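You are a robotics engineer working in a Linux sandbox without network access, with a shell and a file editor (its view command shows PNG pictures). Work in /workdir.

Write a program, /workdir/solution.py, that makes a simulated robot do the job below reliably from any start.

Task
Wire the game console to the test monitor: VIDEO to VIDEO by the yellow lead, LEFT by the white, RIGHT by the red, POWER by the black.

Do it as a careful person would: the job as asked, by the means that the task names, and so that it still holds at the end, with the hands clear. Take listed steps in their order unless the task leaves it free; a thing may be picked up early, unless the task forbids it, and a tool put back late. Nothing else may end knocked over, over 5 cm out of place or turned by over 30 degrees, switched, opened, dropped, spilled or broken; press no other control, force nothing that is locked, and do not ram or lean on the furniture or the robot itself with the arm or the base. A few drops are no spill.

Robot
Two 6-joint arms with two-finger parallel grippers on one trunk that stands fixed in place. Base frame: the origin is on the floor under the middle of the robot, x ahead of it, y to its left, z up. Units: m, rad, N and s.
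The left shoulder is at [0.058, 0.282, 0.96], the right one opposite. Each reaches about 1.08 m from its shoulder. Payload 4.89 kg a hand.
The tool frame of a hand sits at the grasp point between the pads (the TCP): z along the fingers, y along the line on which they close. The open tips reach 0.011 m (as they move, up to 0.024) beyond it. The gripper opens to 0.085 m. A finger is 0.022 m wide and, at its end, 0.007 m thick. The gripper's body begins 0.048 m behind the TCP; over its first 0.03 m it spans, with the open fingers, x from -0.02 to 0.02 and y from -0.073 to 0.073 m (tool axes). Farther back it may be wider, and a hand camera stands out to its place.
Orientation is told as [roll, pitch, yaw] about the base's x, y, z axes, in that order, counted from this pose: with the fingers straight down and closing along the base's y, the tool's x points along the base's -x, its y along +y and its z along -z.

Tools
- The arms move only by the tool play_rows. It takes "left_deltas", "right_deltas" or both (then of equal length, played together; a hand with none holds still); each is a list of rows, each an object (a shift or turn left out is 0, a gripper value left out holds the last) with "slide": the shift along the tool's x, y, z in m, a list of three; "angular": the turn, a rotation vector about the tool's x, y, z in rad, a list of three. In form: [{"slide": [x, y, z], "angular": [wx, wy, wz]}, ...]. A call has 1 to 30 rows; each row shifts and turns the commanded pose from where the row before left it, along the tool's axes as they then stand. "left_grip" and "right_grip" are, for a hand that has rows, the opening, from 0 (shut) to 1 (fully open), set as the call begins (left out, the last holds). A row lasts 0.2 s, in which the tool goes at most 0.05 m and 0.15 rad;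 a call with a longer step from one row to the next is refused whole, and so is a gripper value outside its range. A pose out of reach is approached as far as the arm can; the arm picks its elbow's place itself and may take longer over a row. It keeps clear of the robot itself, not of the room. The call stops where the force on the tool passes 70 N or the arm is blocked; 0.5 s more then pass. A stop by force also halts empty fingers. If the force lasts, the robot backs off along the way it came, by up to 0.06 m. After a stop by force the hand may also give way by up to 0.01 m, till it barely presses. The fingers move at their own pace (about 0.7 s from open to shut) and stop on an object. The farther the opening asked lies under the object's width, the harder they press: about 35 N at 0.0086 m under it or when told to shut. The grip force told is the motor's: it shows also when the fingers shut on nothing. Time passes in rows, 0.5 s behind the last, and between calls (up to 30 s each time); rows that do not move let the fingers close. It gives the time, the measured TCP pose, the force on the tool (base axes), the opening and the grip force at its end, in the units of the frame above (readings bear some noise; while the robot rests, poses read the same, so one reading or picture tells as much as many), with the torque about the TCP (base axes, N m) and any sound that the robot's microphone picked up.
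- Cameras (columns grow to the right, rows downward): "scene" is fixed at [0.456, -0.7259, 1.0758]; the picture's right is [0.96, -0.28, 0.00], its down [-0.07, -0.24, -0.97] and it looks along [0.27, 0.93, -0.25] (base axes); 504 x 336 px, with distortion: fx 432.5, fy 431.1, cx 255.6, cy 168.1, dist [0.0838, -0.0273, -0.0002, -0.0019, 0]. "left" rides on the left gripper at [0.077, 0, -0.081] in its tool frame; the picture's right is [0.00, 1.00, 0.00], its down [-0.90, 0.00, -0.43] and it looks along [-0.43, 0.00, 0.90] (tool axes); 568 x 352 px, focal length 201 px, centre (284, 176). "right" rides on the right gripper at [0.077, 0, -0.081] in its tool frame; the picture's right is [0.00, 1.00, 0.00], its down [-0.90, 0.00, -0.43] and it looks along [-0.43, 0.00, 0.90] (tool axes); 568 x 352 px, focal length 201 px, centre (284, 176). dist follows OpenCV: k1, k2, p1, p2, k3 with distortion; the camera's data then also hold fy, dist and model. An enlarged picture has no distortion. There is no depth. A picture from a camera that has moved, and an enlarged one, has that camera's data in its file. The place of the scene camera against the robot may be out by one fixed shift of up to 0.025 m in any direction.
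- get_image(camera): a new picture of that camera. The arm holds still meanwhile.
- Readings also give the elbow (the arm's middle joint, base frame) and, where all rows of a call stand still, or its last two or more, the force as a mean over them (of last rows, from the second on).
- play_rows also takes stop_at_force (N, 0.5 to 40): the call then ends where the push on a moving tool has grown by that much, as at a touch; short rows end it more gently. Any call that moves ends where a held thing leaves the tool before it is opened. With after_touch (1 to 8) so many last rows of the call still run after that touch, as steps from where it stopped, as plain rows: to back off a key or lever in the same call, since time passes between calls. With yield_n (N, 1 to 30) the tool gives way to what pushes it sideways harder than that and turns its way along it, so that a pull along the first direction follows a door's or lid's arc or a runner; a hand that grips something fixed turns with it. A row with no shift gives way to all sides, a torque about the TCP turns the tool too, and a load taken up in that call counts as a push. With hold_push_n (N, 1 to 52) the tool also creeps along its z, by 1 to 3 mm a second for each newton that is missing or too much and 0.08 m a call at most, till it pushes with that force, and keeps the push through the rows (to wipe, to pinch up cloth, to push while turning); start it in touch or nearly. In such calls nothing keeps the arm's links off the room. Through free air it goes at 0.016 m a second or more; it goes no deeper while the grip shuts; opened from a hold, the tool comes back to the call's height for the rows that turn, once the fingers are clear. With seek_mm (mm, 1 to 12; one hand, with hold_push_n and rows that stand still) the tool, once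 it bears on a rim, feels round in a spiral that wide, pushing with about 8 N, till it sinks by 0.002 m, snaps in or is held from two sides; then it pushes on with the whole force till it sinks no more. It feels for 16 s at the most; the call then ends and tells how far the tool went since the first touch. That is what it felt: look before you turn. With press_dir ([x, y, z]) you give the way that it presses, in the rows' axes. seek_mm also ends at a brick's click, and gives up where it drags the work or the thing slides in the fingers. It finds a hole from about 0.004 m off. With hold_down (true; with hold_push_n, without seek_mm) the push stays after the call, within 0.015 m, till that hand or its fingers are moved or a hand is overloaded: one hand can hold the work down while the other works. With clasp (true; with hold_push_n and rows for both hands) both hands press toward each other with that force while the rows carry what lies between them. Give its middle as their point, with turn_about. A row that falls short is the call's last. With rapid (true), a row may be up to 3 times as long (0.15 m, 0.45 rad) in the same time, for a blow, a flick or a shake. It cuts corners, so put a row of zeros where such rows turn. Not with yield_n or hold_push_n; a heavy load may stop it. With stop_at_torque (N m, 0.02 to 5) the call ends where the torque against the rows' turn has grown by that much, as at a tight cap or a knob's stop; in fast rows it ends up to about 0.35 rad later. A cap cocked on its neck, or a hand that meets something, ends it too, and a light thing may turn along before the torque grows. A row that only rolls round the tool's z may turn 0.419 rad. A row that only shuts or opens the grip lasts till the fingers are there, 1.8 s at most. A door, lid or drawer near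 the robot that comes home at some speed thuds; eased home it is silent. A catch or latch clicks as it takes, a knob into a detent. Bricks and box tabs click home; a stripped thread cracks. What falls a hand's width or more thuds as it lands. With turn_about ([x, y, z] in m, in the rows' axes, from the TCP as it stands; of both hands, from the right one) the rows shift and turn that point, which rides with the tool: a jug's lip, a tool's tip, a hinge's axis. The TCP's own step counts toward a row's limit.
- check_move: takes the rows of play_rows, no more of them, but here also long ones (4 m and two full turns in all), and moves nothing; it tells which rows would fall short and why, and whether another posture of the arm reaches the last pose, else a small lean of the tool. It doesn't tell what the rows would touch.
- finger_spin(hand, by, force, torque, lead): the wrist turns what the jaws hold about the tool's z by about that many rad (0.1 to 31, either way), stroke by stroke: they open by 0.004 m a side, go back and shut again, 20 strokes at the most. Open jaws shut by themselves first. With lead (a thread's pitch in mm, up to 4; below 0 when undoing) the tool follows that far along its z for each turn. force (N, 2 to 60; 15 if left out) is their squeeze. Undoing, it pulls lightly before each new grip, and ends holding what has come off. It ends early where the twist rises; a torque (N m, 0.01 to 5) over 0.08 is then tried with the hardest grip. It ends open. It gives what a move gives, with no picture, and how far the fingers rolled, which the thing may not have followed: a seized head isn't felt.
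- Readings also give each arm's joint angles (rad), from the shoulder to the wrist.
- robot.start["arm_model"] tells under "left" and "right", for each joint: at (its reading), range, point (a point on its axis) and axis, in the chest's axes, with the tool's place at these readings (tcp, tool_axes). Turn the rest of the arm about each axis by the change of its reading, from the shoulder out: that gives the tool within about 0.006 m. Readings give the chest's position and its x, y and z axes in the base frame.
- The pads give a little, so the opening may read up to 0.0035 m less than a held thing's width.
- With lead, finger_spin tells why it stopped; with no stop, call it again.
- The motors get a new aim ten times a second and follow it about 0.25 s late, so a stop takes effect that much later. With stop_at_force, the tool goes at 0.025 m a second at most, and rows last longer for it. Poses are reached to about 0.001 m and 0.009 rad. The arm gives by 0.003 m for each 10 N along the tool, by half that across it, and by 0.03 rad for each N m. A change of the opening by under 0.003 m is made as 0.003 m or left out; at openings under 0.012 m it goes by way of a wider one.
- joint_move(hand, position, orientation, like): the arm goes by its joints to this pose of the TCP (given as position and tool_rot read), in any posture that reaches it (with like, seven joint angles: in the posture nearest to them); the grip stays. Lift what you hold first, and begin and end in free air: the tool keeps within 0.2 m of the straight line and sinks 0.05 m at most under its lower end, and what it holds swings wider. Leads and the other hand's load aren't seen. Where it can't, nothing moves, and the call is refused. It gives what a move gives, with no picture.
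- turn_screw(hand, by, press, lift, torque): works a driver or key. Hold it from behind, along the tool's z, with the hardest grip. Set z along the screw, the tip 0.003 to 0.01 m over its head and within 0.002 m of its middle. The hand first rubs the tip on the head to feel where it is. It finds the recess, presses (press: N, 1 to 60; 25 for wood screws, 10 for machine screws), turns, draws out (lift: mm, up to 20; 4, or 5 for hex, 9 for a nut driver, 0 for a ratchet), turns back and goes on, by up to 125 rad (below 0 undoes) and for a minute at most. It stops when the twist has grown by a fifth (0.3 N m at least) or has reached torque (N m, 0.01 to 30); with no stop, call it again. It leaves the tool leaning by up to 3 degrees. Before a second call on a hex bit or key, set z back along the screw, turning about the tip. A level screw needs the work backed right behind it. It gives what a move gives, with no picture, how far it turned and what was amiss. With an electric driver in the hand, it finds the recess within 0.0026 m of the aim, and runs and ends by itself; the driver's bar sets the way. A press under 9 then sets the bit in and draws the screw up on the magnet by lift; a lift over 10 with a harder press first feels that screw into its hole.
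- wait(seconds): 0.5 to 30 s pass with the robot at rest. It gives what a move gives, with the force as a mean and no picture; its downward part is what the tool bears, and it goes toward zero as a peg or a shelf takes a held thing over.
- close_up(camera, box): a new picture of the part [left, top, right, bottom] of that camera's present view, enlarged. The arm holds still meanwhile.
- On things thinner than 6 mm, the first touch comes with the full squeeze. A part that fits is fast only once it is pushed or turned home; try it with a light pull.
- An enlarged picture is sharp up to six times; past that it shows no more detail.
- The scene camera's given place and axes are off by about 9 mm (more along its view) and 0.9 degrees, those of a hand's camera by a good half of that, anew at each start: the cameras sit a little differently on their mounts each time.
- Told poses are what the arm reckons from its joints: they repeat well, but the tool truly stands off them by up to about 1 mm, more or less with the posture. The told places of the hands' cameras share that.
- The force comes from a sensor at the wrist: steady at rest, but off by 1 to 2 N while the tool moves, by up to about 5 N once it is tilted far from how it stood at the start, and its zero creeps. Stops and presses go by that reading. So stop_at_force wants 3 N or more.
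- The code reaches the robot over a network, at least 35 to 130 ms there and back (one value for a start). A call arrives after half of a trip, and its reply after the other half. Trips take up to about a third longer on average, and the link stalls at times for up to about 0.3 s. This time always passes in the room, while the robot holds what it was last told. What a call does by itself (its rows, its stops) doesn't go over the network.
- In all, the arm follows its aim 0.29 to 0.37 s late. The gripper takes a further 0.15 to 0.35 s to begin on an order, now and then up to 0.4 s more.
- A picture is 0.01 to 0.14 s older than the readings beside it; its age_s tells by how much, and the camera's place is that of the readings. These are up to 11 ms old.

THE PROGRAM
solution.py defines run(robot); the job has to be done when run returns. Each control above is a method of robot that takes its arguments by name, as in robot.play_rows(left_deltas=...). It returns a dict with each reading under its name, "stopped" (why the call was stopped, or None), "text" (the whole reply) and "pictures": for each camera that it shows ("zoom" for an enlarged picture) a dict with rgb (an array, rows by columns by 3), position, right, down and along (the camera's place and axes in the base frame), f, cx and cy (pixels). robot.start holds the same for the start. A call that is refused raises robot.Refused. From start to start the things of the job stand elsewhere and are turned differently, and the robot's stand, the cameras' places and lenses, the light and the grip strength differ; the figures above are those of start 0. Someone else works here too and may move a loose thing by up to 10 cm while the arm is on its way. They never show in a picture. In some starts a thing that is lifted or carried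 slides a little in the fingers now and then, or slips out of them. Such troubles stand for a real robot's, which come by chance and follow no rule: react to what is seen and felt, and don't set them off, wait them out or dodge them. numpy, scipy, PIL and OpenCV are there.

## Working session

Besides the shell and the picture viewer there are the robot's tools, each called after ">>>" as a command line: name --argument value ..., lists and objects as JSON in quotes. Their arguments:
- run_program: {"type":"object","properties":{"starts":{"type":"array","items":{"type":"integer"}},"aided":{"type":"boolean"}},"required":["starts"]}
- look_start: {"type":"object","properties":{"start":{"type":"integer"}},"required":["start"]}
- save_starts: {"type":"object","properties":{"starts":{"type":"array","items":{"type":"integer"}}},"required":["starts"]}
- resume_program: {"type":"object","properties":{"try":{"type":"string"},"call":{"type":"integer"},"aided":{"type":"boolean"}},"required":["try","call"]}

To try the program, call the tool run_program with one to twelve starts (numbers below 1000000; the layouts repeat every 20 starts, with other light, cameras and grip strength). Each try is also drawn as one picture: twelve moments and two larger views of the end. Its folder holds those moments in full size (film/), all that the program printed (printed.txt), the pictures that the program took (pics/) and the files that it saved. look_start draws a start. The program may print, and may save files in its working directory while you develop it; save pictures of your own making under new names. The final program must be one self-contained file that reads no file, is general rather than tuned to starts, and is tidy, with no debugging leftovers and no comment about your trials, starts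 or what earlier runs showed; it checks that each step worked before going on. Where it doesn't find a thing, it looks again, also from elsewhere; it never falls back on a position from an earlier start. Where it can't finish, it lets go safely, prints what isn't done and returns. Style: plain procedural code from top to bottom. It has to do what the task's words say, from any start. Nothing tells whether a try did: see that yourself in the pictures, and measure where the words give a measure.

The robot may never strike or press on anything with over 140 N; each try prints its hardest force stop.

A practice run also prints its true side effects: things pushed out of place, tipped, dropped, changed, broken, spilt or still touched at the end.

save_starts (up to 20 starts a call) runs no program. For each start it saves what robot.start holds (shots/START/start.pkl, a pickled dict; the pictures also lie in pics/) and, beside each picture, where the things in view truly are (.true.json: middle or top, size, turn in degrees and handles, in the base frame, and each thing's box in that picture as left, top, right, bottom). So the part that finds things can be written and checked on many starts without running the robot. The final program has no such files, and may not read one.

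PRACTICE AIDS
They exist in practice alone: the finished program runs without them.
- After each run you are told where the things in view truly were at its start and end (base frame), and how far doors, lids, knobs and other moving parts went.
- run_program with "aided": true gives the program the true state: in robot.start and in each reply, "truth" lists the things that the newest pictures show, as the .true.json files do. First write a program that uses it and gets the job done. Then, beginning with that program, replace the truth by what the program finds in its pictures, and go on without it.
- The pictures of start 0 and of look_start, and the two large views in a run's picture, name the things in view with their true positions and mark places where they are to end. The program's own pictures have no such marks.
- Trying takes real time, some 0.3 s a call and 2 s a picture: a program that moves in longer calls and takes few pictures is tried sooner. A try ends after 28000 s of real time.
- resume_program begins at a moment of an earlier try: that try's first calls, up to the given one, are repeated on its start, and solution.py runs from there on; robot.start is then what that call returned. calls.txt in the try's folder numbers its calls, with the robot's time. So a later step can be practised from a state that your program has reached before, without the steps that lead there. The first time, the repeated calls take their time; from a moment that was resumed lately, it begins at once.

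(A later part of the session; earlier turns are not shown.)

```bash
cd /workdir && wc -l dev/*.py && cat dev/a_motion.py dev/d_plan.py
```

```text
  236 dev/a_motion.py
  216 dev/b_devices.py
   61 dev/base.py
  357 dev/c_leads.py
  308 dev/d_plan.py
   25 dev/e1.py
   31 dev/e2.py
   60 dev/e3.py
   62 dev/e4.py
   11 dev/e5.py
  258 dev/e_job.py
   42 dev/z_dev.py
 1667 total
"""Wire the game console to the test monitor with the four leads."""
from itertools import combinations

import cv2
import numpy as np
from scipy import ndimage
from scipy.optimize import least_squares
from scipy.spatial.transform import Rotation

HANDS = ("left", "right")
SIDE = {"left": 1.0, "right": -1.0}
OTHER = {"left": "right", "right": "left"}
UP = np.array([0.0, 0.0, 1.0])

# The gripper. "Tip" is the point between the ends of the nearly shut fingers.
TIP = 0.0235
FULL_OPENING = 0.085
LEAN = 0.45
IMAGE_SIZE = np.array([568.0, 352.0])

# The devices: ring colours and their places along the panel, to the left as one faces it.
SOCKETS = {
    "console": {"black": 0.066, "yellow": 0.022, "white": -0.022, "red": -0.066},
    "monitor": {"black": 0.088, "white": 0.044, "yellow": 0.0, "red": -0.044, "green": -0.088},
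}
DEVICE_SIZE = {"console": (0.13, 0.21, 0.064), "monitor": (0.13, 0.23, 0.215)}
SOCKET_HEIGHT = 0.034
RING_RADIUS = 0.009
RING_TINTS = {"red": (1, -1, 0), "yellow": (0, 1, -1), "green": (-1, 1, 0), "white": (0, 0, 1), "black": (0, 0, 1)}

# What the program knows at present; filled from readings and pictures only.
readings = {}
world = {}
random = np.random.default_rng(0)


# ---------------------------------------------------------------- geometry

def unit(v):
    return v / np.maximum(np.linalg.norm(v, axis=-1, keepdims=True), 1e-9)


def heading(yaw):
    return np.array([np.cos(yaw), np.sin(yaw), 0.0])


def wrap(angle):
    return (angle + np.pi) % (2 * np.pi) - np.pi


def tool_axes(yaw=0.0, lean=LEAN, roll=0.0):
    """Tool axes with the fingers leaning forward along the heading `yaw`."""
    return Rotation.from_euler("xyz", [roll, -lean, yaw]).as_matrix() @ np.diag([-1.0, 1.0, -1.0])


def tool_yaw(axes):
    return np.arctan2(-axes[0, 1], axes[1, 1])


def tool_lean(axes):
    return np.arccos(np.clip(-axes[2, 2], -1, 1))


def backed_off(pose, distance):
    """The tool pose (tip, axes) drawn back along its fingers."""
    tip, axes = pose
    return tip - distance * axes[:, 2], axes


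def raised(pose, height):
    """The tool pose with its tip at this height over the bench."""
    return np.append(pose[0][:2], world["table"] + height), pose[1]


# ---------------------------------------------------------------- moving

def note(reply):
    readings.update({k: v for k, v in reply.items() if k.startswith(HANDS)})
    if "heard:" in reply["text"]:
        world["sounds"] += " " + " ".join(s for s in reply["text"].splitlines() if "heard:" in s)
    return reply


def tip_pose(hand):
    roll, pitch, yaw = readings[hand + "_tool_rot"]
    axes = tool_axes(yaw, -pitch, roll)
    return np.array(readings[hand + "_position"]) + TIP * axes[:, 2], axes


def force(hand):
    return np.array(readings[hand + "_contact_force"])


def rows_through(hand, poses, step):
    """Rows that take the tip from where it is through `poses`, in straight lines."""
    rows = []
    tip, axes = tip_pose(hand)
    for goal, goal_axes in poses:
        turn = Rotation.from_matrix(axes.T @ goal_axes).as_rotvec()
        count = max(1, int(np.ceil(max(np.linalg.norm(goal - tip) / step, np.linalg.norm(turn) / 0.14))))
        shift = (goal - tip) / count
        for _ in range(count):
            turned = axes @ Rotation.from_rotvec(turn / count).as_matrix()
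            slide = axes.T @ (shift - TIP * (turned[:, 2] - axes[:, 2]))
            rows.append({"slide": slide.tolist(), "angular": (turn / count).tolist()})
            tip, axes = tip + shift, turned
    return rows


def play(robot, rows, openings=None, **options):
    """Play rows for one or both hands; return why the robot stopped early, or None."""
    length = max(len(r) for r in rows.values())
    for first in range(0, length, 30):
        arguments = dict(options)
        for hand, own in rows.items():
            arguments[hand + "_deltas"] = (own + [{}] * (length - len(own)))[first:first + 30]
            if openings and hand in openings:
                arguments[hand + "_grip"] = min(1.0, openings[hand] / FULL_OPENING)
        stopped = note(robot.play_rows(**arguments))["stopped"]
        if stopped:
            return stopped
    return None


def move(robot, hand, poses, opening=None, step=0.045, settle=0, **options):
    rows = rows_through(hand, poses, step) + [{}] * settle
    return play(robot, {hand: rows}, None if opening is None else {hand: opening}, **options)


def move_both(robot, poses, openings=None, settle=0):
    rows = {hand: rows_through(hand, own, 0.045) + [{}] * settle for hand, own in poses.items()}
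    return play(robot, rows, openings)


def set_opening(robot, hand, opening):
    play(robot, {hand: [{}] * 3}, {hand: opening})


def can_reach(hand, tip, axes):
    """Whether the arm takes this pose with some bend left in its elbow."""
    model = world["arms"][hand]
    low, high = np.array(model["range"]).T
    low[3] = max(low[3], 0.22)
    goal = tip - TIP * axes[:, 2] - world["chest"]
    angles = np.array(model["at"])
    for _ in range(40):
        turn, shift, lines = np.eye(3), np.zeros(3), []
        changes = Rotation.from_rotvec(np.array(model["axis"]) * (angles - model["at"])[:, None]).as_matrix()
        for axis, point, change in zip(np.array(model["axis"]), np.array(model["point"]), changes):
            lines.append((turn @ axis, turn @ point + shift))
            shift, turn = shift + turn @ (point - change @ point), turn @ change
        tcp = turn @ model["tcp"] + shift
        twist = Rotation.from_matrix(axes @ np.array(model["tool_axes"]) @ turn.T).as_rotvec()
        error = np.concatenate([goal - tcp, twist])
        if np.abs(error).max() < 1e-3:
            return True
        directions, points = np.array(lines).transpose(1, 0, 2)
        jacobian = np.hstack([np.cross(directions, tcp - points), directions]).T
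        change = jacobian.T @ np.linalg.solve(jacobian @ jacobian.T + 1e-3 * np.eye(6), error)
        angles = np.clip(angles + change * min(1.0, 0.4 / np.abs(change).max()), low, high)
    return False


# ---------------------------------------------------------------- cameras

def mounted(view, mount):
    """The view with its camera's told place corrected by the mount's shift and turn."""
    told = view["told_axes"]
    return dict(view, position=view["told_position"] + told @ mount[:3],
                axes=told @ Rotation.from_rotvec(mount[3:]).as_matrix())


def take_view(robot, hand, centre=None, zoom=1.0):
    """A picture of the hand's camera, enlarged about the pixel `centre` if `zoom` is over 1."""
    if zoom > 1:
        half = IMAGE_SIZE / zoom / 2
        centre = np.clip(centre, half, IMAGE_SIZE - half)
        reply = robot.close_up(camera=hand, box=np.concatenate([centre - half, centre + half]).tolist())
        picture = note(reply)["pictures"]["zoom"]
    else:
        picture = note(robot.get_image(camera=hand))["pictures"][hand]
    view = {"hand": hand, "rgb": np.asarray(picture["rgb"], np.float32), "f": picture["f"],
            "centre": np.array([picture["cx"], picture["cy"]]) - 0.5,
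            "told_position": np.array(picture["position"]),
            "told_axes": np.stack([picture[k] for k in ("right", "down", "along")], 1),
            "tool": tip_pose(hand), "opening": readings[hand + "_opening"]}
    return mounted(view, world["mounts"][hand])


def look_at(robot, hand, point, zoom):
    """An enlarged picture with `point` in its middle."""
    tip, axes = tip_pose(hand)
    camera = world["cameras"][hand]
    place = mounted({"told_position": tip + axes @ camera["position"], "told_axes": axes @ camera["axes"],
                     "f": camera["f"], "centre": IMAGE_SIZE / 2}, world["mounts"][hand])
    return take_view(robot, hand, project(place, point), zoom)


def project(view, points):
    local = (points - view["position"]) @ view["axes"]
    return view["centre"] + view["f"] * local[..., :2] / np.maximum(local[..., 2:], 1e-3)


def ray(view, pixel):
    return view["axes"] @ np.append((pixel - view["centre"]) / view["f"], 1.0)


def on_level(view, pixel, z):
    direction = ray(view, pixel)
    return view["position"] + direction * (z - view["position"][2]) / direction[2]


def sample(view, image, points, outside=0.0):
    """Values of `image`, which belongs to the view, where these points of the room show."""
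    pixels = project(view, points).astype(np.float32)
    flat = pixels.reshape(-1, pixels.shape[-2], 2)
    values = cv2.remap(image, flat[..., 0], flat[..., 1], cv2.INTER_LINEAR,
                       borderMode=cv2.BORDER_CONSTANT, borderValue=(outside,) * 4)
    return values.reshape(pixels.shape[:-1] + image.shape[2:])


def begin(robot):
    """Start from the first readings alone."""
    readings.clear()
    world.clear()
    world.update(sounds="", arms=robot.start["arm_model"], chest=np.array(robot.start["chest position"]),
                 mounts={hand: np.zeros(6) for hand in HANDS}, cameras={}, devices={})
    note(robot.start)
    for hand in HANDS:
        picture = robot.start["pictures"][hand]
        tip, axes = tip_pose(hand)
        world["cameras"][hand] = {
            "f": picture["f"], "position": axes.T @ (np.array(picture["position"]) - tip),
            "axes": axes.T @ np.stack([picture[k] for k in ("right", "down", "along")], 1)}


# ---------------------------------------------------------------- the survey

def seated_pose(colour, device):
    yaw = world["devices"][device][3]
    return np.append(socket_point(device, colour) - NOSE * heading(yaw), [yaw, 0.0])


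def plug_tail(pose):
    return pose[:3] + TAIL * plug_axis(pose)


def survey_views(robot, variant):
    """Pictures of the bench from four places; `variant` picks other places."""
    middle, views = bench_middle(), []
    aside = (0.0, 0.04, -0.04)[variant % 3]
    for back, out, height, zoom in ((0.22, 0.15, 0.2, 1.5), (0.14, 0.27, 0.21, 1.6)):
        move_both(robot, {h: [(middle + [-back, SIDE[h] * out + aside, height], tool_axes(0, 0))] for h in HANDS},
                  {h: FULL_OPENING for h in HANDS}, settle=1)
        views += [look_at(robot, hand, middle + [-0.2, y, 0.0], zoom) for hand in HANDS for y in (-0.22, 0.22)]
    return views


def seat_doubt(views, colour, device):
    """How much better the pictures show the plug some way out of its socket than home; 1 if its ring shows free."""
    pose = seated_pose(colour, device)
    if sum(measure_ring(view, socket_point(device, colour), pose[3]) is not None for view in views) > 1:
        return 1.0
    gaps = np.arange(-0.001, 0.0161, 0.001)
    scores = plug_scores(views, colour, pose - np.outer(gaps, np.append(heading(pose[3]), [0, 0])), 0.0012)
    return scores[gaps > 0.0065].max() - scores[gaps < 0.0045].max()


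def survey(robot, variant):
    """The leads that show in new pictures, by their colours, and those pictures."""
    views = survey_views(robot, variant)
    for device in SOCKETS:
        follow_device(device, views)
    views = [add_colour_maps(view) for view in views]
    doubts = {socket: seat_doubt(views, *socket) for socket in world["home"]}
    print("      doubt", round(max(doubts.values(), default=0), 2), world["sounds"])
    limit = np.clip(max(doubts.values(), default=0), 0.0, 0.15) if "pop" in world["sounds"] else 0.15
    world.update(sounds="", home={socket for socket, doubt in doubts.items() if doubt < limit})
    chart = build_chart(views)
    leads = {}
    for colour in COLOURS:
        seated = {device: seated_pose(colour, device) for device in SOCKETS if (colour, device) in world["home"]}
        leads[colour] = find_lead(views, chart, colour, seated)
        for device in SOCKETS if leads[colour] else []:
            pose = leads[colour][device]
            if abs(pose[3]) > 5.5 or "turned" in world["steps"][colour, device]:
                pose[3] = wrap(pose[3])
    return {colour: lead for colour, lead in leads.items() if lead}, views


# ---------------------------------------------------------------- room for the fingers

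FAR_END = {"monitor": "console", "console": "monitor"}
PLUG_OPENINGS = (0.022, 0.0175)
CORD_OPENING = 0.014
WIDEST_YAW = 2.1


def cord_from(lead, device):
    return lead["cord"] if device == "monitor" else lead["cord"][::-1]


def outline_from(lead, device):
    """Points along the whole lead, from the nose of one plug to that of the other."""
    noses = [lead[d][:3] + NOSE * plug_axis(lead[d]) for d in (device, FAR_END[device])]
    return np.vstack([noses[0], cord_from(lead, device), noses[1]])


def crosses_itself(line):
    """Whether the first half of the line crosses its second half, as seen from above."""
    def left_of(start, end, point):
        return ((end - start).conj() * (point - start)).imag > 0

    first, second = np.array_split(line[:, 0] + 1j * line[:, 1], 2)
    a, b, c, d = first[:-1, None], first[1:, None], second[:-1], second[1:]
    return bool(np.any((left_of(a, b, c) != left_of(a, b, d)) & (left_of(c, d, a) != left_of(c, d, b))))


def plug_beads(pose):
    """The plug as a row of balls: x, y, z, radius."""
    along = np.arange(-0.02, 0.029, 0.004)
    radii = np.interp(along, [-0.022, -0.012, 0.012, 0.016], [0.003, PLUG_RADIUS, PLUG_RADIUS, 0.002])
    return np.column_stack([pose[:3] + along[:, None] * plug_axis(pose), radii])


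def cord_beads(cord):
    return np.column_stack([cord, np.full(len(cord), CORD_RADIUS)])


def obstacles(leads, colour, device, skip):
    """All leads as balls, but for one plug and the first `skip` points of its cord."""
    beads = [plug_beads(leads[colour][FAR_END[device]]), cord_beads(cord_from(leads[colour], device)[skip:])]
    for lead in (lead for other, lead in leads.items() if other != colour):
        beads += [plug_beads(lead["monitor"]), plug_beads(lead["console"]), cord_beads(lead["cord"])]
    return np.vstack(beads)


def finger_room(tip, axes, opening, beads):
    """The least gap between these balls and the way of the fingers along their own axis to `tip`."""
    x, y, z = ((beads[:, :3] - tip) @ axes).T
    gaps = np.column_stack([np.abs(x) - 0.011, np.abs(y) - opening / 2 - 0.0075 + 0.13 * np.minimum(z, 0), z - 0.004])
    return (np.linalg.norm(np.maximum(gaps, 0), axis=1) + np.minimum(gaps.max(1), 0) - beads[:, 3]).min()


WRIST_BOX = box_corners((-0.05, 0.05), (-0.055, 0.055), (-0.2, -0.3))
GRIPPER_POINTS = np.vstack([filled(box) for box in gripper_boxes(PLUG_OPENINGS[0]) + [WRIST_BOX]])


def clear_of_devices(tip, axes):
    """Whether the gripper at this pose touches neither a device nor a plug that sits in one."""
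    points = tip + GRIPPER_POINTS @ axes.T
    for device, place in world["devices"].items():
        depth, width, height = DEVICE_SIZE[device]
        x, y, z = Rotation.from_euler("z", -place[3]).apply(points - place[:3]).T
        inside = (x > -0.004) & (x < depth) & (np.abs(y) < width / 2 + 0.004) & (z < height - SOCKET_HEIGHT + 0.004)
        for colour in (c for c, d in world["home"] if d == device):
            inside |= (x > -0.036) & (x < 0) & (np.abs(y - SOCKETS[device][colour]) < 0.009) & (z < 0.009)
        if inside.any():
            return False
    return True


def hand_for(poses):
    """The nearer of the hands that reach all these poses, or None."""
    nearer = "left" if np.mean([tip[1] for tip, _ in poses]) > world["chest"][1] else "right"
    return next((h for h in (nearer, OTHER[nearer]) if all(can_reach(h, *pose) for pose in poses)), None)


def half_turns(pose):
    """By how many half turns the plug lies against the hand that takes it: 0 unless it faces away from the devices."""
    return round(pose[3] / np.pi) if abs(pose[3]) > WIDEST_YAW else 0


def plug_grasp(pose, along=0.0, reversed_by=None):
    """Tip and tool axes that take the plug by its body, `along` ahead of its middle; upright if it lies reversed."""
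    reversed_by = half_turns(pose) if reversed_by is None else reversed_by
    lean = 0.0 if reversed_by else np.clip(LEAN + pose[4] + 0.4 * min(abs(pose[4]), 0.15), 0.0, 0.65)
    tip = pose[:3] + along * plug_axis(pose) - (0.005 if reversed_by else 0.0007) * UP
    tip[2] = max(tip[2], world["table"] + 0.0006 + 0.011 * np.sin(lean))
    return tip, tool_axes(pose[3] - np.pi * reversed_by, lean)


def best_plug_grasp(pose, beads):
    """(room, along, opening) of the grasp of the plug's body that keeps clearest of these balls."""
    options = [(finger_room(*plug_grasp(pose, along), opening, beads), along, opening)
               for opening in PLUG_OPENINGS for along in (0.0, -0.003, 0.002, -0.006)]
    return max(options, key=lambda option: min(option[0], 0.003))


def fenced_in(leads, colour, device, point, margin=0.0):
    """Whether the point lies inside the bow of a wired lead that doesn't also span the plug's socket."""
    goal = socket_point(device, colour)[1]
    for other, lead in leads.items():
        wired = all((other, d) in world["home"] for d in SOCKETS)
        if wired and not lead["monitor"][1] < goal < lead["console"][1]:
            bow = np.vstack([socket_point("monitor", other), lead["cord"], socket_point("console", other)])
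            if cv2.pointPolygonTest(bow[:, :2].astype(np.float32), (float(point[0]), float(point[1])), True) > -margin:
                return True
    return False


def likely_cord(near, far):
    """About where a cord comes to lie between a seated plug and one at the pose `far`."""
    t = np.linspace(0, 1, 60)[:, None]
    for handle in np.arange(0.03, 0.26, 0.01):
        a, d = plug_tail(near), plug_tail(far)
        b, c = a - handle * heading(near[3]), d - handle * heading(far[3])
        curve = (1 - t) ** 3 * a + 3 * t * (1 - t) ** 2 * b + 3 * t ** 2 * (1 - t) * c + t ** 3 * d
        if np.linalg.norm(np.diff(curve, axis=0), axis=1).sum() > CORD_LENGTH:
            break
    curve[:, 2] = world["table"] + 0.015
    return curve


# ---------------------------------------------------------------- choosing the next step

STEP_COSTS = {"pulled": 0.1, "not pulled": 0.7, "turned": 0.0, "moved": 0.0, "missed": 0.7}


def loose_ends(leads):
    return [(colour, device) for colour in leads for device in SOCKETS if (colour, device) not in world["home"]]


def keeps_ends_uncrossed(leads, colour, device):
    """A plug that passed the other plug of its lead would wind a loop into the cord."""
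    lead_by = socket_point(device, colour)[1] - leads[colour][FAR_END[device]][1]
    return lead_by > 0.03 if device == "console" else lead_by < -0.03


def drags_other_plug(leads, colour, device):
    far = leads[colour][FAR_END[device]]
    span = np.linalg.norm(plug_tail(seated_pose(colour, device)) - plug_tail(far))
    return (colour, FAR_END[device]) not in world["home"] and span > 0.29


def plugs_covered(leads, colour, device):
    """How many other loose plugs the cord would cover with this plug in its socket."""
    beads = cord_beads(likely_cord(seated_pose(colour, device), leads[colour][FAR_END[device]]))
    rooms = [best_plug_grasp(leads[c][d], beads)[0] for c, d in loose_ends(leads) if c != colour]
    return sum(np.clip(1 - room / 0.015, 0, 1) for room in rooms)


def is_free(leads, colour, device):
    """Whether the plug can be taken by its body as it lies. Lifting a crossed end might coil the cord."""
    pose = leads[colour][device]
    room, along, _ = best_plug_grasp(pose, obstacles(leads, colour, device, 8))
    grasp = plug_grasp(pose, along)
    return bool(room > 0 and abs(pose[4]) < 0.5 and pose[0] > bench_middle()[0] - BENCH_DEPTH - 0.01
                and not crosses_itself(outline_from(leads[colour], device))
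                and clear_of_devices(*grasp) and clear_of_devices(*backed_off(grasp, 0.06)) and hand_for([grasp]))


def next_end(leads):
    """The loose plug to see to next: of the leads in the middle first, then of the outer ones."""
    def cost(end):
        colour, device = end
        return (10 * (colour in ("white", "yellow")) + 20 * (not keeps_ends_uncrossed(leads, *end))
                + 5 * (drags_other_plug(leads, *end) and keeps_ends_uncrossed(leads, colour, FAR_END[device]))
                + 1.5 * (not is_free(leads, *end)) + plugs_covered(leads, *end)
                + 3 * abs(half_turns(leads[colour][FAR_END[device]]))
                + 0.3 * (colour == "yellow") + sum(STEP_COSTS[step] for step in world["steps"][end]))

    return min(loose_ends(leads), key=cost, default=None)


def resting_place(leads, colour, device, wanted):
    """The pose nearest to `wanted` where the plug can lie flat, clear of the other leads, and be taken again."""
    beads = obstacles(leads, colour, device, len(leads[colour]["cord"]))
    middle, far = bench_middle(), plug_tail(leads[colour][FAR_END[device]])
    places = []
    for x in middle[0] - np.arange(0.08, 0.231, 0.015):
        for y in wanted[1] + np.arange(-0.09, 0.091, 0.015):
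            pose = np.array([x, y, world["table"] + PLUG_RADIUS, wanted[3], 0.0])
            under = np.linalg.norm(plug_beads(pose)[:, None, :2] - beads[:, :2], axis=2).min() - 0.008
            room = min(under, finger_room(*plug_grasp(pose), PLUG_OPENINGS[0], beads))
            places.append((np.linalg.norm(pose[:2] - wanted[:2]) - 8 * min(room, 0.015)
                           + 5 * max(np.linalg.norm(plug_tail(pose) - far) - 0.27, 0)
                           + fenced_in(leads, colour, device, pose[:3], 0.02), pose))
    return min(places, key=lambda place: place[0])[1]


def cord_grasps(leads, colour, device):
    """The best few places to take the plug's cord from above: (cost, number of the cord's point, tip, axes)."""
    cord, grasps = cord_from(leads[colour], device), []
    for k in range(3, len(cord) - 15):
        forward = cord[k - 2] - cord[k + 2]
        yaw = np.arctan2(forward[1], forward[0])
        axes = tool_axes(yaw if abs(yaw) < 1.7 else wrap(yaw + np.pi), 0.0)
        tip = np.append(cord[k, :2], max(world["table"] + 0.0005, cord[k, 2] - 0.007))
        room = finger_room(tip, axes, CORD_OPENING, obstacles(leads, colour, device, k + 8))
        if room > -0.003 and clear_of_devices(tip, axes) and tip[0] > bench_middle()[0] - 0.275:
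            change = random.uniform(0, 0.02 * len(world["steps"][colour, device]))
            grasps.append((0.002 * k + 25 * max(0.005 - room, 0) + change, k, tip, axes))
    chosen = []
    for grasp in sorted(grasps, key=lambda grasp: grasp[0]):
        if len(chosen) < 8 and all(abs(grasp[1] - other[1]) > 3 for other in chosen):
            chosen.append(grasp)
    return chosen


def pull_ends(tip, axes, beads):
    """(end, way, cost) of straight pulls from this grasp; the cost grows with their length and with what they brush."""
    for way in np.arange(-np.pi, np.pi, np.pi / 8):
        cost = 0.0
        for step in range(1, 14):
            end = tip + 0.01 * step * heading(way)
            cost += 0.01 + 7 * max(0.002 - finger_room(end, axes, 0.004, beads), 0)
            if step > 2 and step % 2 and end[0] < bench_middle()[0] - 0.075:
                yield end, way, cost


def plan_pull(leads, colour, device):
    """(cost, hand, grasp, end): where to take the cord and where to pull it, so that its plug comes to lie free."""
    lead, panel = leads[colour], bench_middle()[0]
    pose, far = lead[device], plug_tail(lead[FAR_END[device]])
    anchored = (colour, FAR_END[device]) in world["home"]
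    around = obstacles(leads, colour, device, len(lead["cord"]))
    yaw, line, plans = pose[3], outline_from(lead, device), []
    for grasp_cost, k, tip, axes in cord_grasps(leads, colour, device):
        before, rest = k * CORD_STEP, (len(lead["cord"]) - k) * CORD_STEP
        widest = np.interp(before, [0.06, 0.15], [1.2, 0.0])
        for end, way, pull_cost in pull_ends(tip, axes, around):
            if anchored and np.linalg.norm(end - far) > max(0.8 * rest, np.linalg.norm(tip - far)):
                continue
            slant = (1 + np.cos(way - yaw)) * (0.02 + 0.3 * before)
            overhang = max(panel - lead["cord"][:, 0].min() + tip[0] - end[0] - 0.3, 0) * (not anchored)
            for turn in np.unique(np.clip([0.0, -0.5, 0.5, -yaw], -widest, widest)):
                spin = Rotation.from_euler("z", turn).as_matrix()
                moved = np.append(end + spin @ (pose[:3] - tip), [yaw + turn, 0.0])
                moved[2] = world["table"] + PLUG_RADIUS
                if 0.06 < panel - moved[0] < 0.23:
                    room = finger_room(*plug_grasp(moved), PLUG_OPENINGS[0], around)
                    crossed = crosses_itself(np.vstack([end + (line[:k + 2] - tip) @ spin.T, line[k + 14:]]))
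                    total = (grasp_cost + pull_cost + slant + 1.5 * overhang - 10 * min(room, 0.016) + 0.4 * crossed
                             + 0.04 * abs(turn) + 0.1 * max(abs(yaw + turn) - 0.9, 0)
                             + 0.06 * fenced_in(leads, colour, device, moved[:3], 0.015))
                    plans.append((total, (tip, axes), (end, spin @ axes)))
    for total, grasp, end in sorted(plans, key=lambda plan: plan[0])[:60]:
        hand = hand_for([grasp, end]) if clear_of_devices(*end) else None
        if hand:
            return total, hand, grasp, end
    return None
```

```bash
cd /workdir && cat dev/e_job.py dev/z_dev.py; cat mk.sh; cat tmp/ed.py
```

```text
# ---------------------------------------------------------------- handling

SNAG_FORCE = 5


def slide(robot, hand, shift, step, **options):
    """Shift the commanded pose along a line; unlike move, this keeps a push that is already there."""
    count = max(1, int(np.ceil(np.linalg.norm(shift) / step)))
    return play(robot, {hand: [{"slide": (tip_pose(hand)[1].T @ shift / count).tolist()}] * count}, **options)


def reach_in(robot, hand, pose, opening, furthest_y):
    """Take one hand to a pose over the bench while the other makes room for work as far over as `furthest_y`."""
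    other, middle = OTHER[hand], bench_middle()
    y = SIDE[other] * max(SIDE[other] * tip_pose(other)[0][1], SIDE[other] * furthest_y + 0.4)
    aside = np.array([middle[0] - 0.2, y, middle[2] + 0.22])
    move_both(robot, {hand: [pose], other: [(aside, tool_axes(0, 0))]}, {hand: opening}, settle=1)


def let_go(robot, hand, opening=PLUG_OPENINGS[0]):
    """Open the fingers and rise. Where a wired cord has caught on them, give it slack, turn and rise again."""
    set_opening(robot, hand, opening)
    clear = backed_off(tip_pose(hand), 0.06)
    for yaw in (0.0, 0.9, -0.9, 1.6, -1.6):
        above = raised(clear, 0.21)
        above[0][0] = min(above[0][0], bench_middle()[0] - 0.11)
        if not move(robot, hand, [clear, above], step=0.03, stop_at_force=SNAG_FORCE):
            return
        print("   caught", tip_pose(hand)[0], force(hand))
        slack = tip_pose(hand)[0] + 0.08 * unit(force(hand))
        slack[0] = min(slack[0], bench_middle()[0] - 0.11)
        clear = raised((slack, tool_axes(yaw, 0.0)), 0.04)
        move(robot, hand, [clear], step=0.02, stop_at_force=SNAG_FORCE)
        clear = backed_off(tip_pose(hand), 0.02)
    world["caught"] = True


def seat_console(robot):
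    """Ease the light console back against the rail behind it, so that it stands firm under a plug's push."""
    place = world["devices"]["console"]
    inward, axes = heading(place[3]), tool_axes(place[3])
    front = (place[:3] - 0.018 * inward, axes)
    hand = hand_for([front, (place[:3] + 0.02 * inward, axes)]) or "left"
    reach_in(robot, hand, backed_off(front, 0.06), 0.076, place[1])
    move(robot, hand, [front], step=0.03)
    slide(robot, hand, 0.09 * inward, 0.003, stop_at_force=24)
    touch = tip_pose(hand)[0]
    move(robot, hand, [(touch - 0.015 * inward, axes), (touch + [-0.08, 0.0, 0.04], axes)], settle=1)
    follow_device("console", [look_at(robot, hand, touch + 0.008 * inward, 2.0)])
    world["rail"] = world["devices"]["console"][0]
    print("seated", place, world["devices"]["console"], touch)


def take_plug(robot, hand, leads, views, colour, device, goal_y):
    """Look closely at the plug and grip it. Return how it sits in the fingers, or None."""
    pose, beads = leads[colour][device], obstacles(leads, colour, device, 8)
    (_, along, opening), reversed_by = best_plug_grasp(pose, beads), half_turns(pose)
    furthest = min(pose[1], goal_y) if hand == "left" else max(pose[1], goal_y)
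    reach_in(robot, hand, backed_off(plug_grasp(pose, along), 0.06), opening, furthest)
    close = add_colour_maps(look_at(robot, hand, pose[:3], 3.5), 0.002)
    pose, _ = fit_plug([close] * 3 + views, colour, pose, 0.001, 0.05)
    seen = plug_scores([close], colour, pose[None], 0.0012)[0]
    print("   close look", pose, round(seen, 2))
    if seen < 0.3:
        return None
    if pose[2] < world["table"] + PLUG_RADIUS + 0.0025 and abs(pose[4]) < 0.12:
        pose[2], pose[4] = world["table"] + PLUG_RADIUS, 0.0
    grasp = plug_grasp(pose, along, reversed_by)
    move(robot, hand, [backed_off(grasp, 0.018)], step=0.025)
    move(robot, hand, [grasp], step=0.005, stop_at_force=6)
    if np.linalg.norm(tip_pose(hand)[0] - grasp[0]) < 0.003:
        set_opening(robot, hand, 0.0)
        if abs(readings[hand + "_opening"] - 0.0119) < 0.0009:
            tip, axes = tip_pose(hand)
            centre, axis = np.array([pose[:3] - tip, plug_axis(pose)]) @ axes @ plug_frame(LEAN).T
            return np.array([centre[0], 0.0, centre[2], np.arctan2(axis[2], axis[0])])
    let_go(robot, hand, opening)
    return None


def holding(hand):
    return readings[hand + "_opening"] > 0.009


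def carrying_pose(held, pose):
    """The tool pose that puts the held plug's pin where it would be at this level pose."""
    axes = tool_axes(pose[3], np.clip(LEAN - held[3], 0.38, 0.7))
    pin = held[:3] @ plug_frame(LEAN) + 0.026 * plug_frame(LEAN - held[3])[0]
    return pose[:3] + 0.026 * heading(pose[3]) - axes @ pin, axes


def lift(hand, height):
    """Poses that draw the held plug back, out of a socket or from under a cord on its pin, and then up."""
    tip, axes = tip_pose(hand)
    in_socket = tip[0] > bench_middle()[0] - 0.035 and tip[2] > world["table"] + 0.025
    clear = (tip - [0.025, 0.0, 0.0], axes) if in_socket else backed_off((tip, axes), 0.025)
    above = raised(clear, max(height, clear[0][2] - world["table"]))
    above[0][0] = min(above[0][0], bench_middle()[0] - 0.075)
    return [clear, above]


def draw_along(robot, hand, poses, step):
    """Move with a lead in the fingers; where it snags, stop and give it slack. Return whether the way was free."""
    start = tip_pose(hand)[0]
    if not move(robot, hand, poses, step=step, stop_at_force=SNAG_FORCE):
        return True
    tip, axes = tip_pose(hand)
    print("   snag", tip, force(hand))
    back = (start - tip) * [1, 1, 0]
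    move(robot, hand, [(tip + min(np.linalg.norm(back), 0.03) * unit(back), axes)], step=step, stop_at_force=SNAG_FORCE)
    return False


def lay_down(robot, hand, down):
    """Carry the held plug to this tool pose on the bench, or as far as its cord allows. Return whether it got there."""
    clear, above = lift(hand, 0.055)
    over = raised(down, 0.05)
    halfway = ((above[0] + over[0]) / 2, tool_axes((tool_yaw(above[1]) + tool_yaw(over[1])) / 2, tool_lean(over[1])))
    arrived = draw_along(robot, hand, [clear, above, halfway, over], 0.025)
    if holding(hand):
        place = down if arrived else tip_pose(hand)
        move(robot, hand, [raised(place, down[0][2] - world["table"] + 0.001)], step=0.005, stop_at_force=SNAG_FORCE)
    return arrived


def pull_free(robot, leads, colour, device):
    """Draw a plug that can't be taken as it lies, or the lead's other such plug, to a free place by its cord."""
    ends = [end for end in loose_ends(leads) if end[0] == colour and (end[1] == device or not is_free(leads, *end))]
    plans = [plan for plan in (plan_pull(leads, *end) for end in ends) if plan]
    if not plans:
        return False
    _, hand, grasp, end = min(plans, key=lambda plan: plan[0])
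    print("   pull", hand, grasp[0], end[0], round(tool_yaw(grasp[1]), 2), round(tool_yaw(end[1]), 2))
    ys = (grasp[0][1], end[0][1])
    reach_in(robot, hand, backed_off(grasp, 0.06), CORD_OPENING, min(ys) if hand == "left" else max(ys))
    close = add_colour_maps(look_at(robot, hand, grasp[0], 3.5), 0.002)
    across = grasp[0] + 0.002 * UP + np.outer(np.linspace(-0.006, 0.006, 25), grasp[1][:, 1])
    print("   cord seen", sample(close, close[colour], across[None]).max().round(1))
    if sample(close, close[colour], across[None]).max() < 0.2:
        return False
    move(robot, hand, [backed_off(grasp, 0.012)], step=0.025)
    move(robot, hand, [grasp], step=0.003, stop_at_force=5)
    set_opening(robot, hand, 0.0)
    if 0.001 < readings[hand + "_opening"] < 0.0055:
        draw_along(robot, hand, [backed_off(grasp, 0.004), backed_off(end, 0.004)], 0.008)
        move(robot, hand, [raised(tip_pose(hand), 0.003)], step=0.004, stop_at_force=3)
    let_go(robot, hand, CORD_OPENING)
    return True


def push_home(robot, hand, home, inward):
    """Push the held plug toward its socket until it snaps in or is stopped. Return whether it snapped."""
    earlier, limit = len(world["sounds"]), 18
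    for _ in range(6):
        short = (home - tip_pose(hand)[0]) @ inward
        stopped = slide(robot, hand, max(short + 0.004, 0.004) * inward, 0.0015, stop_at_force=limit)
        short, heard = (home - tip_pose(hand)[0]) @ inward, world["sounds"][earlier:]
        print("   push short", round(short, 4), force(hand), heard, bool(stopped))
        limit += 4.5 * bool(stopped)
        if "snap" in heard or stopped and short > 0.0085 or limit > 27 or not holding(hand):
            break
    return "snap" in heard and "pop" not in heard


def plug_in(robot, hand, held, colour, device):
    """Carry the held plug to its socket and push it home. Return whether that worked; the hand still holds it."""
    seat = seated_pose(colour, device)
    tip, axes = carrying_pose(held, seat)
    trailing = heading(seat[3] + (np.pi / 2 if device == "monitor" else -np.pi / 2))
    lookout = raised((tip - 0.055 * heading(seat[3]) + 0.04 * trailing, axes), 0.078)
    if not draw_along(robot, hand, lift(hand, 0.06) + [lookout], 0.025) or not holding(hand):
        return False
    before = socket_point(device, colour)
    print("   rings", follow_device(device, [look_at(robot, hand, socket_point(device, colour), 3.0)]), socket_point(device, colour) - before)
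    seat, pin, slack = seated_pose(colour, device), PIN[colour][0], 0.002
    inward, across = heading(seat[3]), heading(seat[3] + np.pi / 2)
    for aside, above in ((0, 0), (0, 0), (0, 1), (0, -1), (1, 0), (-1, 0), (0, 2), (0, -2)):
        for _ in range(3):
            fitted, fit = fit_held(look_at(robot, hand, tip_pose(hand)[0], 5.0), held, slack)
            print("   held", held * [1e3, 1e3, 1e3, 57.3], fitted * [1e3, 1e3, 1e3, 57.3], round(fit, 2))
            held[:] = fitted if fit > 0.5 else held
            home, axes = carrying_pose(held, seat)
            home += 0.001 * (aside * across + above * UP)
            front = home - (pin + 0.005) * inward
            error = front - tip_pose(hand)[0]
            if not holding(hand) or abs(LEAN - held[3] - 0.54) > 0.22:
                return False
            if np.linalg.norm(error - (error @ inward) * inward) < 0.0005:
                break
            move(robot, hand, [(front - 0.004 * inward, axes), (front, axes)], step=0.02, settle=1)
        print("   front error", tip_pose(hand)[0] - front)
        if push_home(robot, hand, home, inward):
            slide(robot, hand, min(force(hand) @ inward + 2.0, 0.0) / 3000 * inward, 0.005)
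            return True
        ahead = (home - tip_pose(hand)[0]) @ inward - pin + 0.0007
        if abs(ahead) < 0.005:
            held[[0, 2]] += ahead * np.array([1.0, -0.5])
            slack = 0.0007
        slide(robot, hand, front - tip_pose(hand)[0] + min(force(hand) @ inward, 0.0) / 3000 * inward, 0.005)
    return False


def see_to(robot, leads, views, colour, device):
    """One step toward getting this plug into its socket. Return how it went, as one of STEP_COSTS."""
    pose, steps = leads[colour][device], world["steps"][colour, device]
    pulls_spent = len(steps) >= 4 and all("pulled" in step for step in steps[-4:])
    if not (is_free(leads, colour, device) or pulls_spent) or steps[-2:] == ["missed", "missed"]:
        return "pulled" if pull_free(robot, leads, colour, device) else "not pulled"
    seat, onward, reversed_by = seated_pose(colour, device), 1.0 if device == "console" else -1.0, half_turns(pose)
    halfway = socket_point(FAR_END[device], colour) + [-0.2, 0.16 * onward, 0.0]
    yaw = np.clip(0.9 * onward, np.pi * reversed_by - 2.0, np.pi * reversed_by + 2.0)
    rest = resting_place(leads, colour, device, np.append(halfway, yaw))
    hand = None if reversed_by else hand_for([plug_grasp(pose), plug_grasp(seat)])
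    relay = hand is None or drags_other_plug(leads, colour, device) and onward * (rest[1] - pose[1]) > 0.04
    if relay:
        hand = hand_for([plug_grasp(pose), plug_grasp(rest, 0.0, reversed_by)])
    print("  ", "relay" if relay else "direct", hand, pose, rest)
    held = take_plug(robot, hand, leads, views, colour, device, (rest if relay else seat)[1]) if hand else None
    if held is None:
        return "missed"
    moved = lay_down(robot, hand, plug_grasp(rest, 0.0, reversed_by)) if relay else plug_in(robot, hand, held, colour, device)
    if moved and not relay:
        world["home"].add((colour, device))
    elif not relay and holding(hand):
        lay_down(robot, hand, plug_grasp(resting_place(leads, colour, device, seat - [0.19, 0, 0, 0, 0])))
    let_go(robot, hand)
    return "missed" if not moved else "turned" if reversed_by else "moved"


def run(robot):
    begin(robot)
    world.update(home=set(), caught=False, steps={(colour, device): [] for colour in COLOURS for device in SOCKETS})
    if not (find_devices(robot) and calibrate(robot)):
        print("Not done: the sockets of the console and the monitor weren't found; no lead is wired.")
        return
    seat_console(robot)
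    variant = 0
    for _ in range(30):
        if world["caught"]:
            print("Not done: a cord is caught on the fingers, so the arms stay where they are.")
            break
        leads, views = survey(robot, variant)
        end = next_end(leads)
        print("survey", len(world["home"]), " ".join(c[0] + d[0].upper() + "?"[is_free(leads, c, d):] for c, d in loose_ends(leads)), "lost:", [c for c in COLOURS if c not in leads], "->", end)
        world["leads"] = leads
        if len(world["home"]) == 8:
            break
        if world["devices"]["console"][0] < world["rail"] - 0.005:
            seat_console(robot)
        elif end is None:
            variant += 1
        else:
            world["steps"][end].append(see_to(robot, leads, views, *end))
            variant += world["steps"][end][-1] in ("missed", "not pulled")
    for colour in COLOURS:
        for device in SOCKETS:
            if (colour, device) not in world["home"]:
                print(f"Not done: the {colour} lead isn't plugged into the {device}.")


# ---- development wrapper
import pickle as _pickle, time as _time, copy as _copy
_views = []
_take = take_view
def take_view(robot, hand, centre=None, zoom=1.0):
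    v = _take(robot, hand, centre, zoom)
    import inspect
    tag = "/".join(f.function for f in inspect.stack()[1:4] if f.function not in ("look_at", "run", "_run0"))
    v["id"] = len(_views)
    _views.append(0)
    with open("views.pkl", "ab") as fh:
        _pickle.dump((tag, dict(v, rgb=cv2.imencode(".png", v["rgb"].astype(np.uint8))[1]), _copy.deepcopy({k: x for k, x in world.items() if k != "maps"})), fh)
    return v
_run0 = run
class _Proxy:
    def __init__(self, robot):
        self._r = robot; self.start = robot.start; self.Refused = robot.Refused; self.n = 0; self.fh = open("calls.log", "w")
    def __getattr__(self, name):
        f = getattr(self._r, name)
        def call(**kw):
            r = f(**kw); self.n += 1
            import inspect
            who = "<".join(x.function for x in inspect.stack()[1:6] if x.function not in ("play", "move", "run", "_run0", "take_view", "<module>"))
            line = f"{self.n} t={r.get('time_s')} v={len(_views)} {name} {who} " + str({k: (len(v) if 'deltas' in k else np.round(v, 3).tolist()) for k, v in kw.items() if k not in ('box', 'camera')})
            if name == "play_rows":
                for h in HANDS:
                    if h + "_deltas" in kw:
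                        ro = r[h + "_tool_rot"]; ax = tool_axes(ro[2], -ro[1], ro[0])
                        line += f" | {h} {np.round(np.array(r[h + '_position']) + TIP * ax[:, 2], 4).tolist()} {ro} F{r[h + '_contact_force']} o{r[h + '_opening']}"
                line += " " + " ".join(l[:90] for l in r["text"].split("\n") if not l.startswith(("left", "right", "time_s", "chest")))
            if "truth" in r:
                with open("truth.pkl", "ab") as fh: _pickle.dump((len(_views), r["truth"]), fh)
            self.fh.write(line + "\n"); self.fh.flush()
            return r
        return call
def run(robot):
    t = _time.time()
    np.set_printoptions(precision=4, suppress=True, linewidth=200)
    _run0(_Proxy(robot))
    print("real", round(_time.time() - t), "cpu", round(_time.process_time()))
#!/bin/sh
cd /workdir && cat dev/a_motion.py dev/b_devices.py dev/c_leads.py dev/d_plan.py dev/e_job.py dev/z_dev.py > solution.py && python3 -c "import solution"
def sub(p,*pairs):
    s=open(p).read()
    for a,b in pairs:
        if isinstance(a,tuple):
            i=s.index(a[0]); j=s.index(a[1],i) if a[1] else len(s); s=s[:i]+b+s[j:]
        else:
            assert s.count(a)==1,(p,a,s.count(a)); s=s.replace(a,b)
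    open(p,'w').write(s)
```

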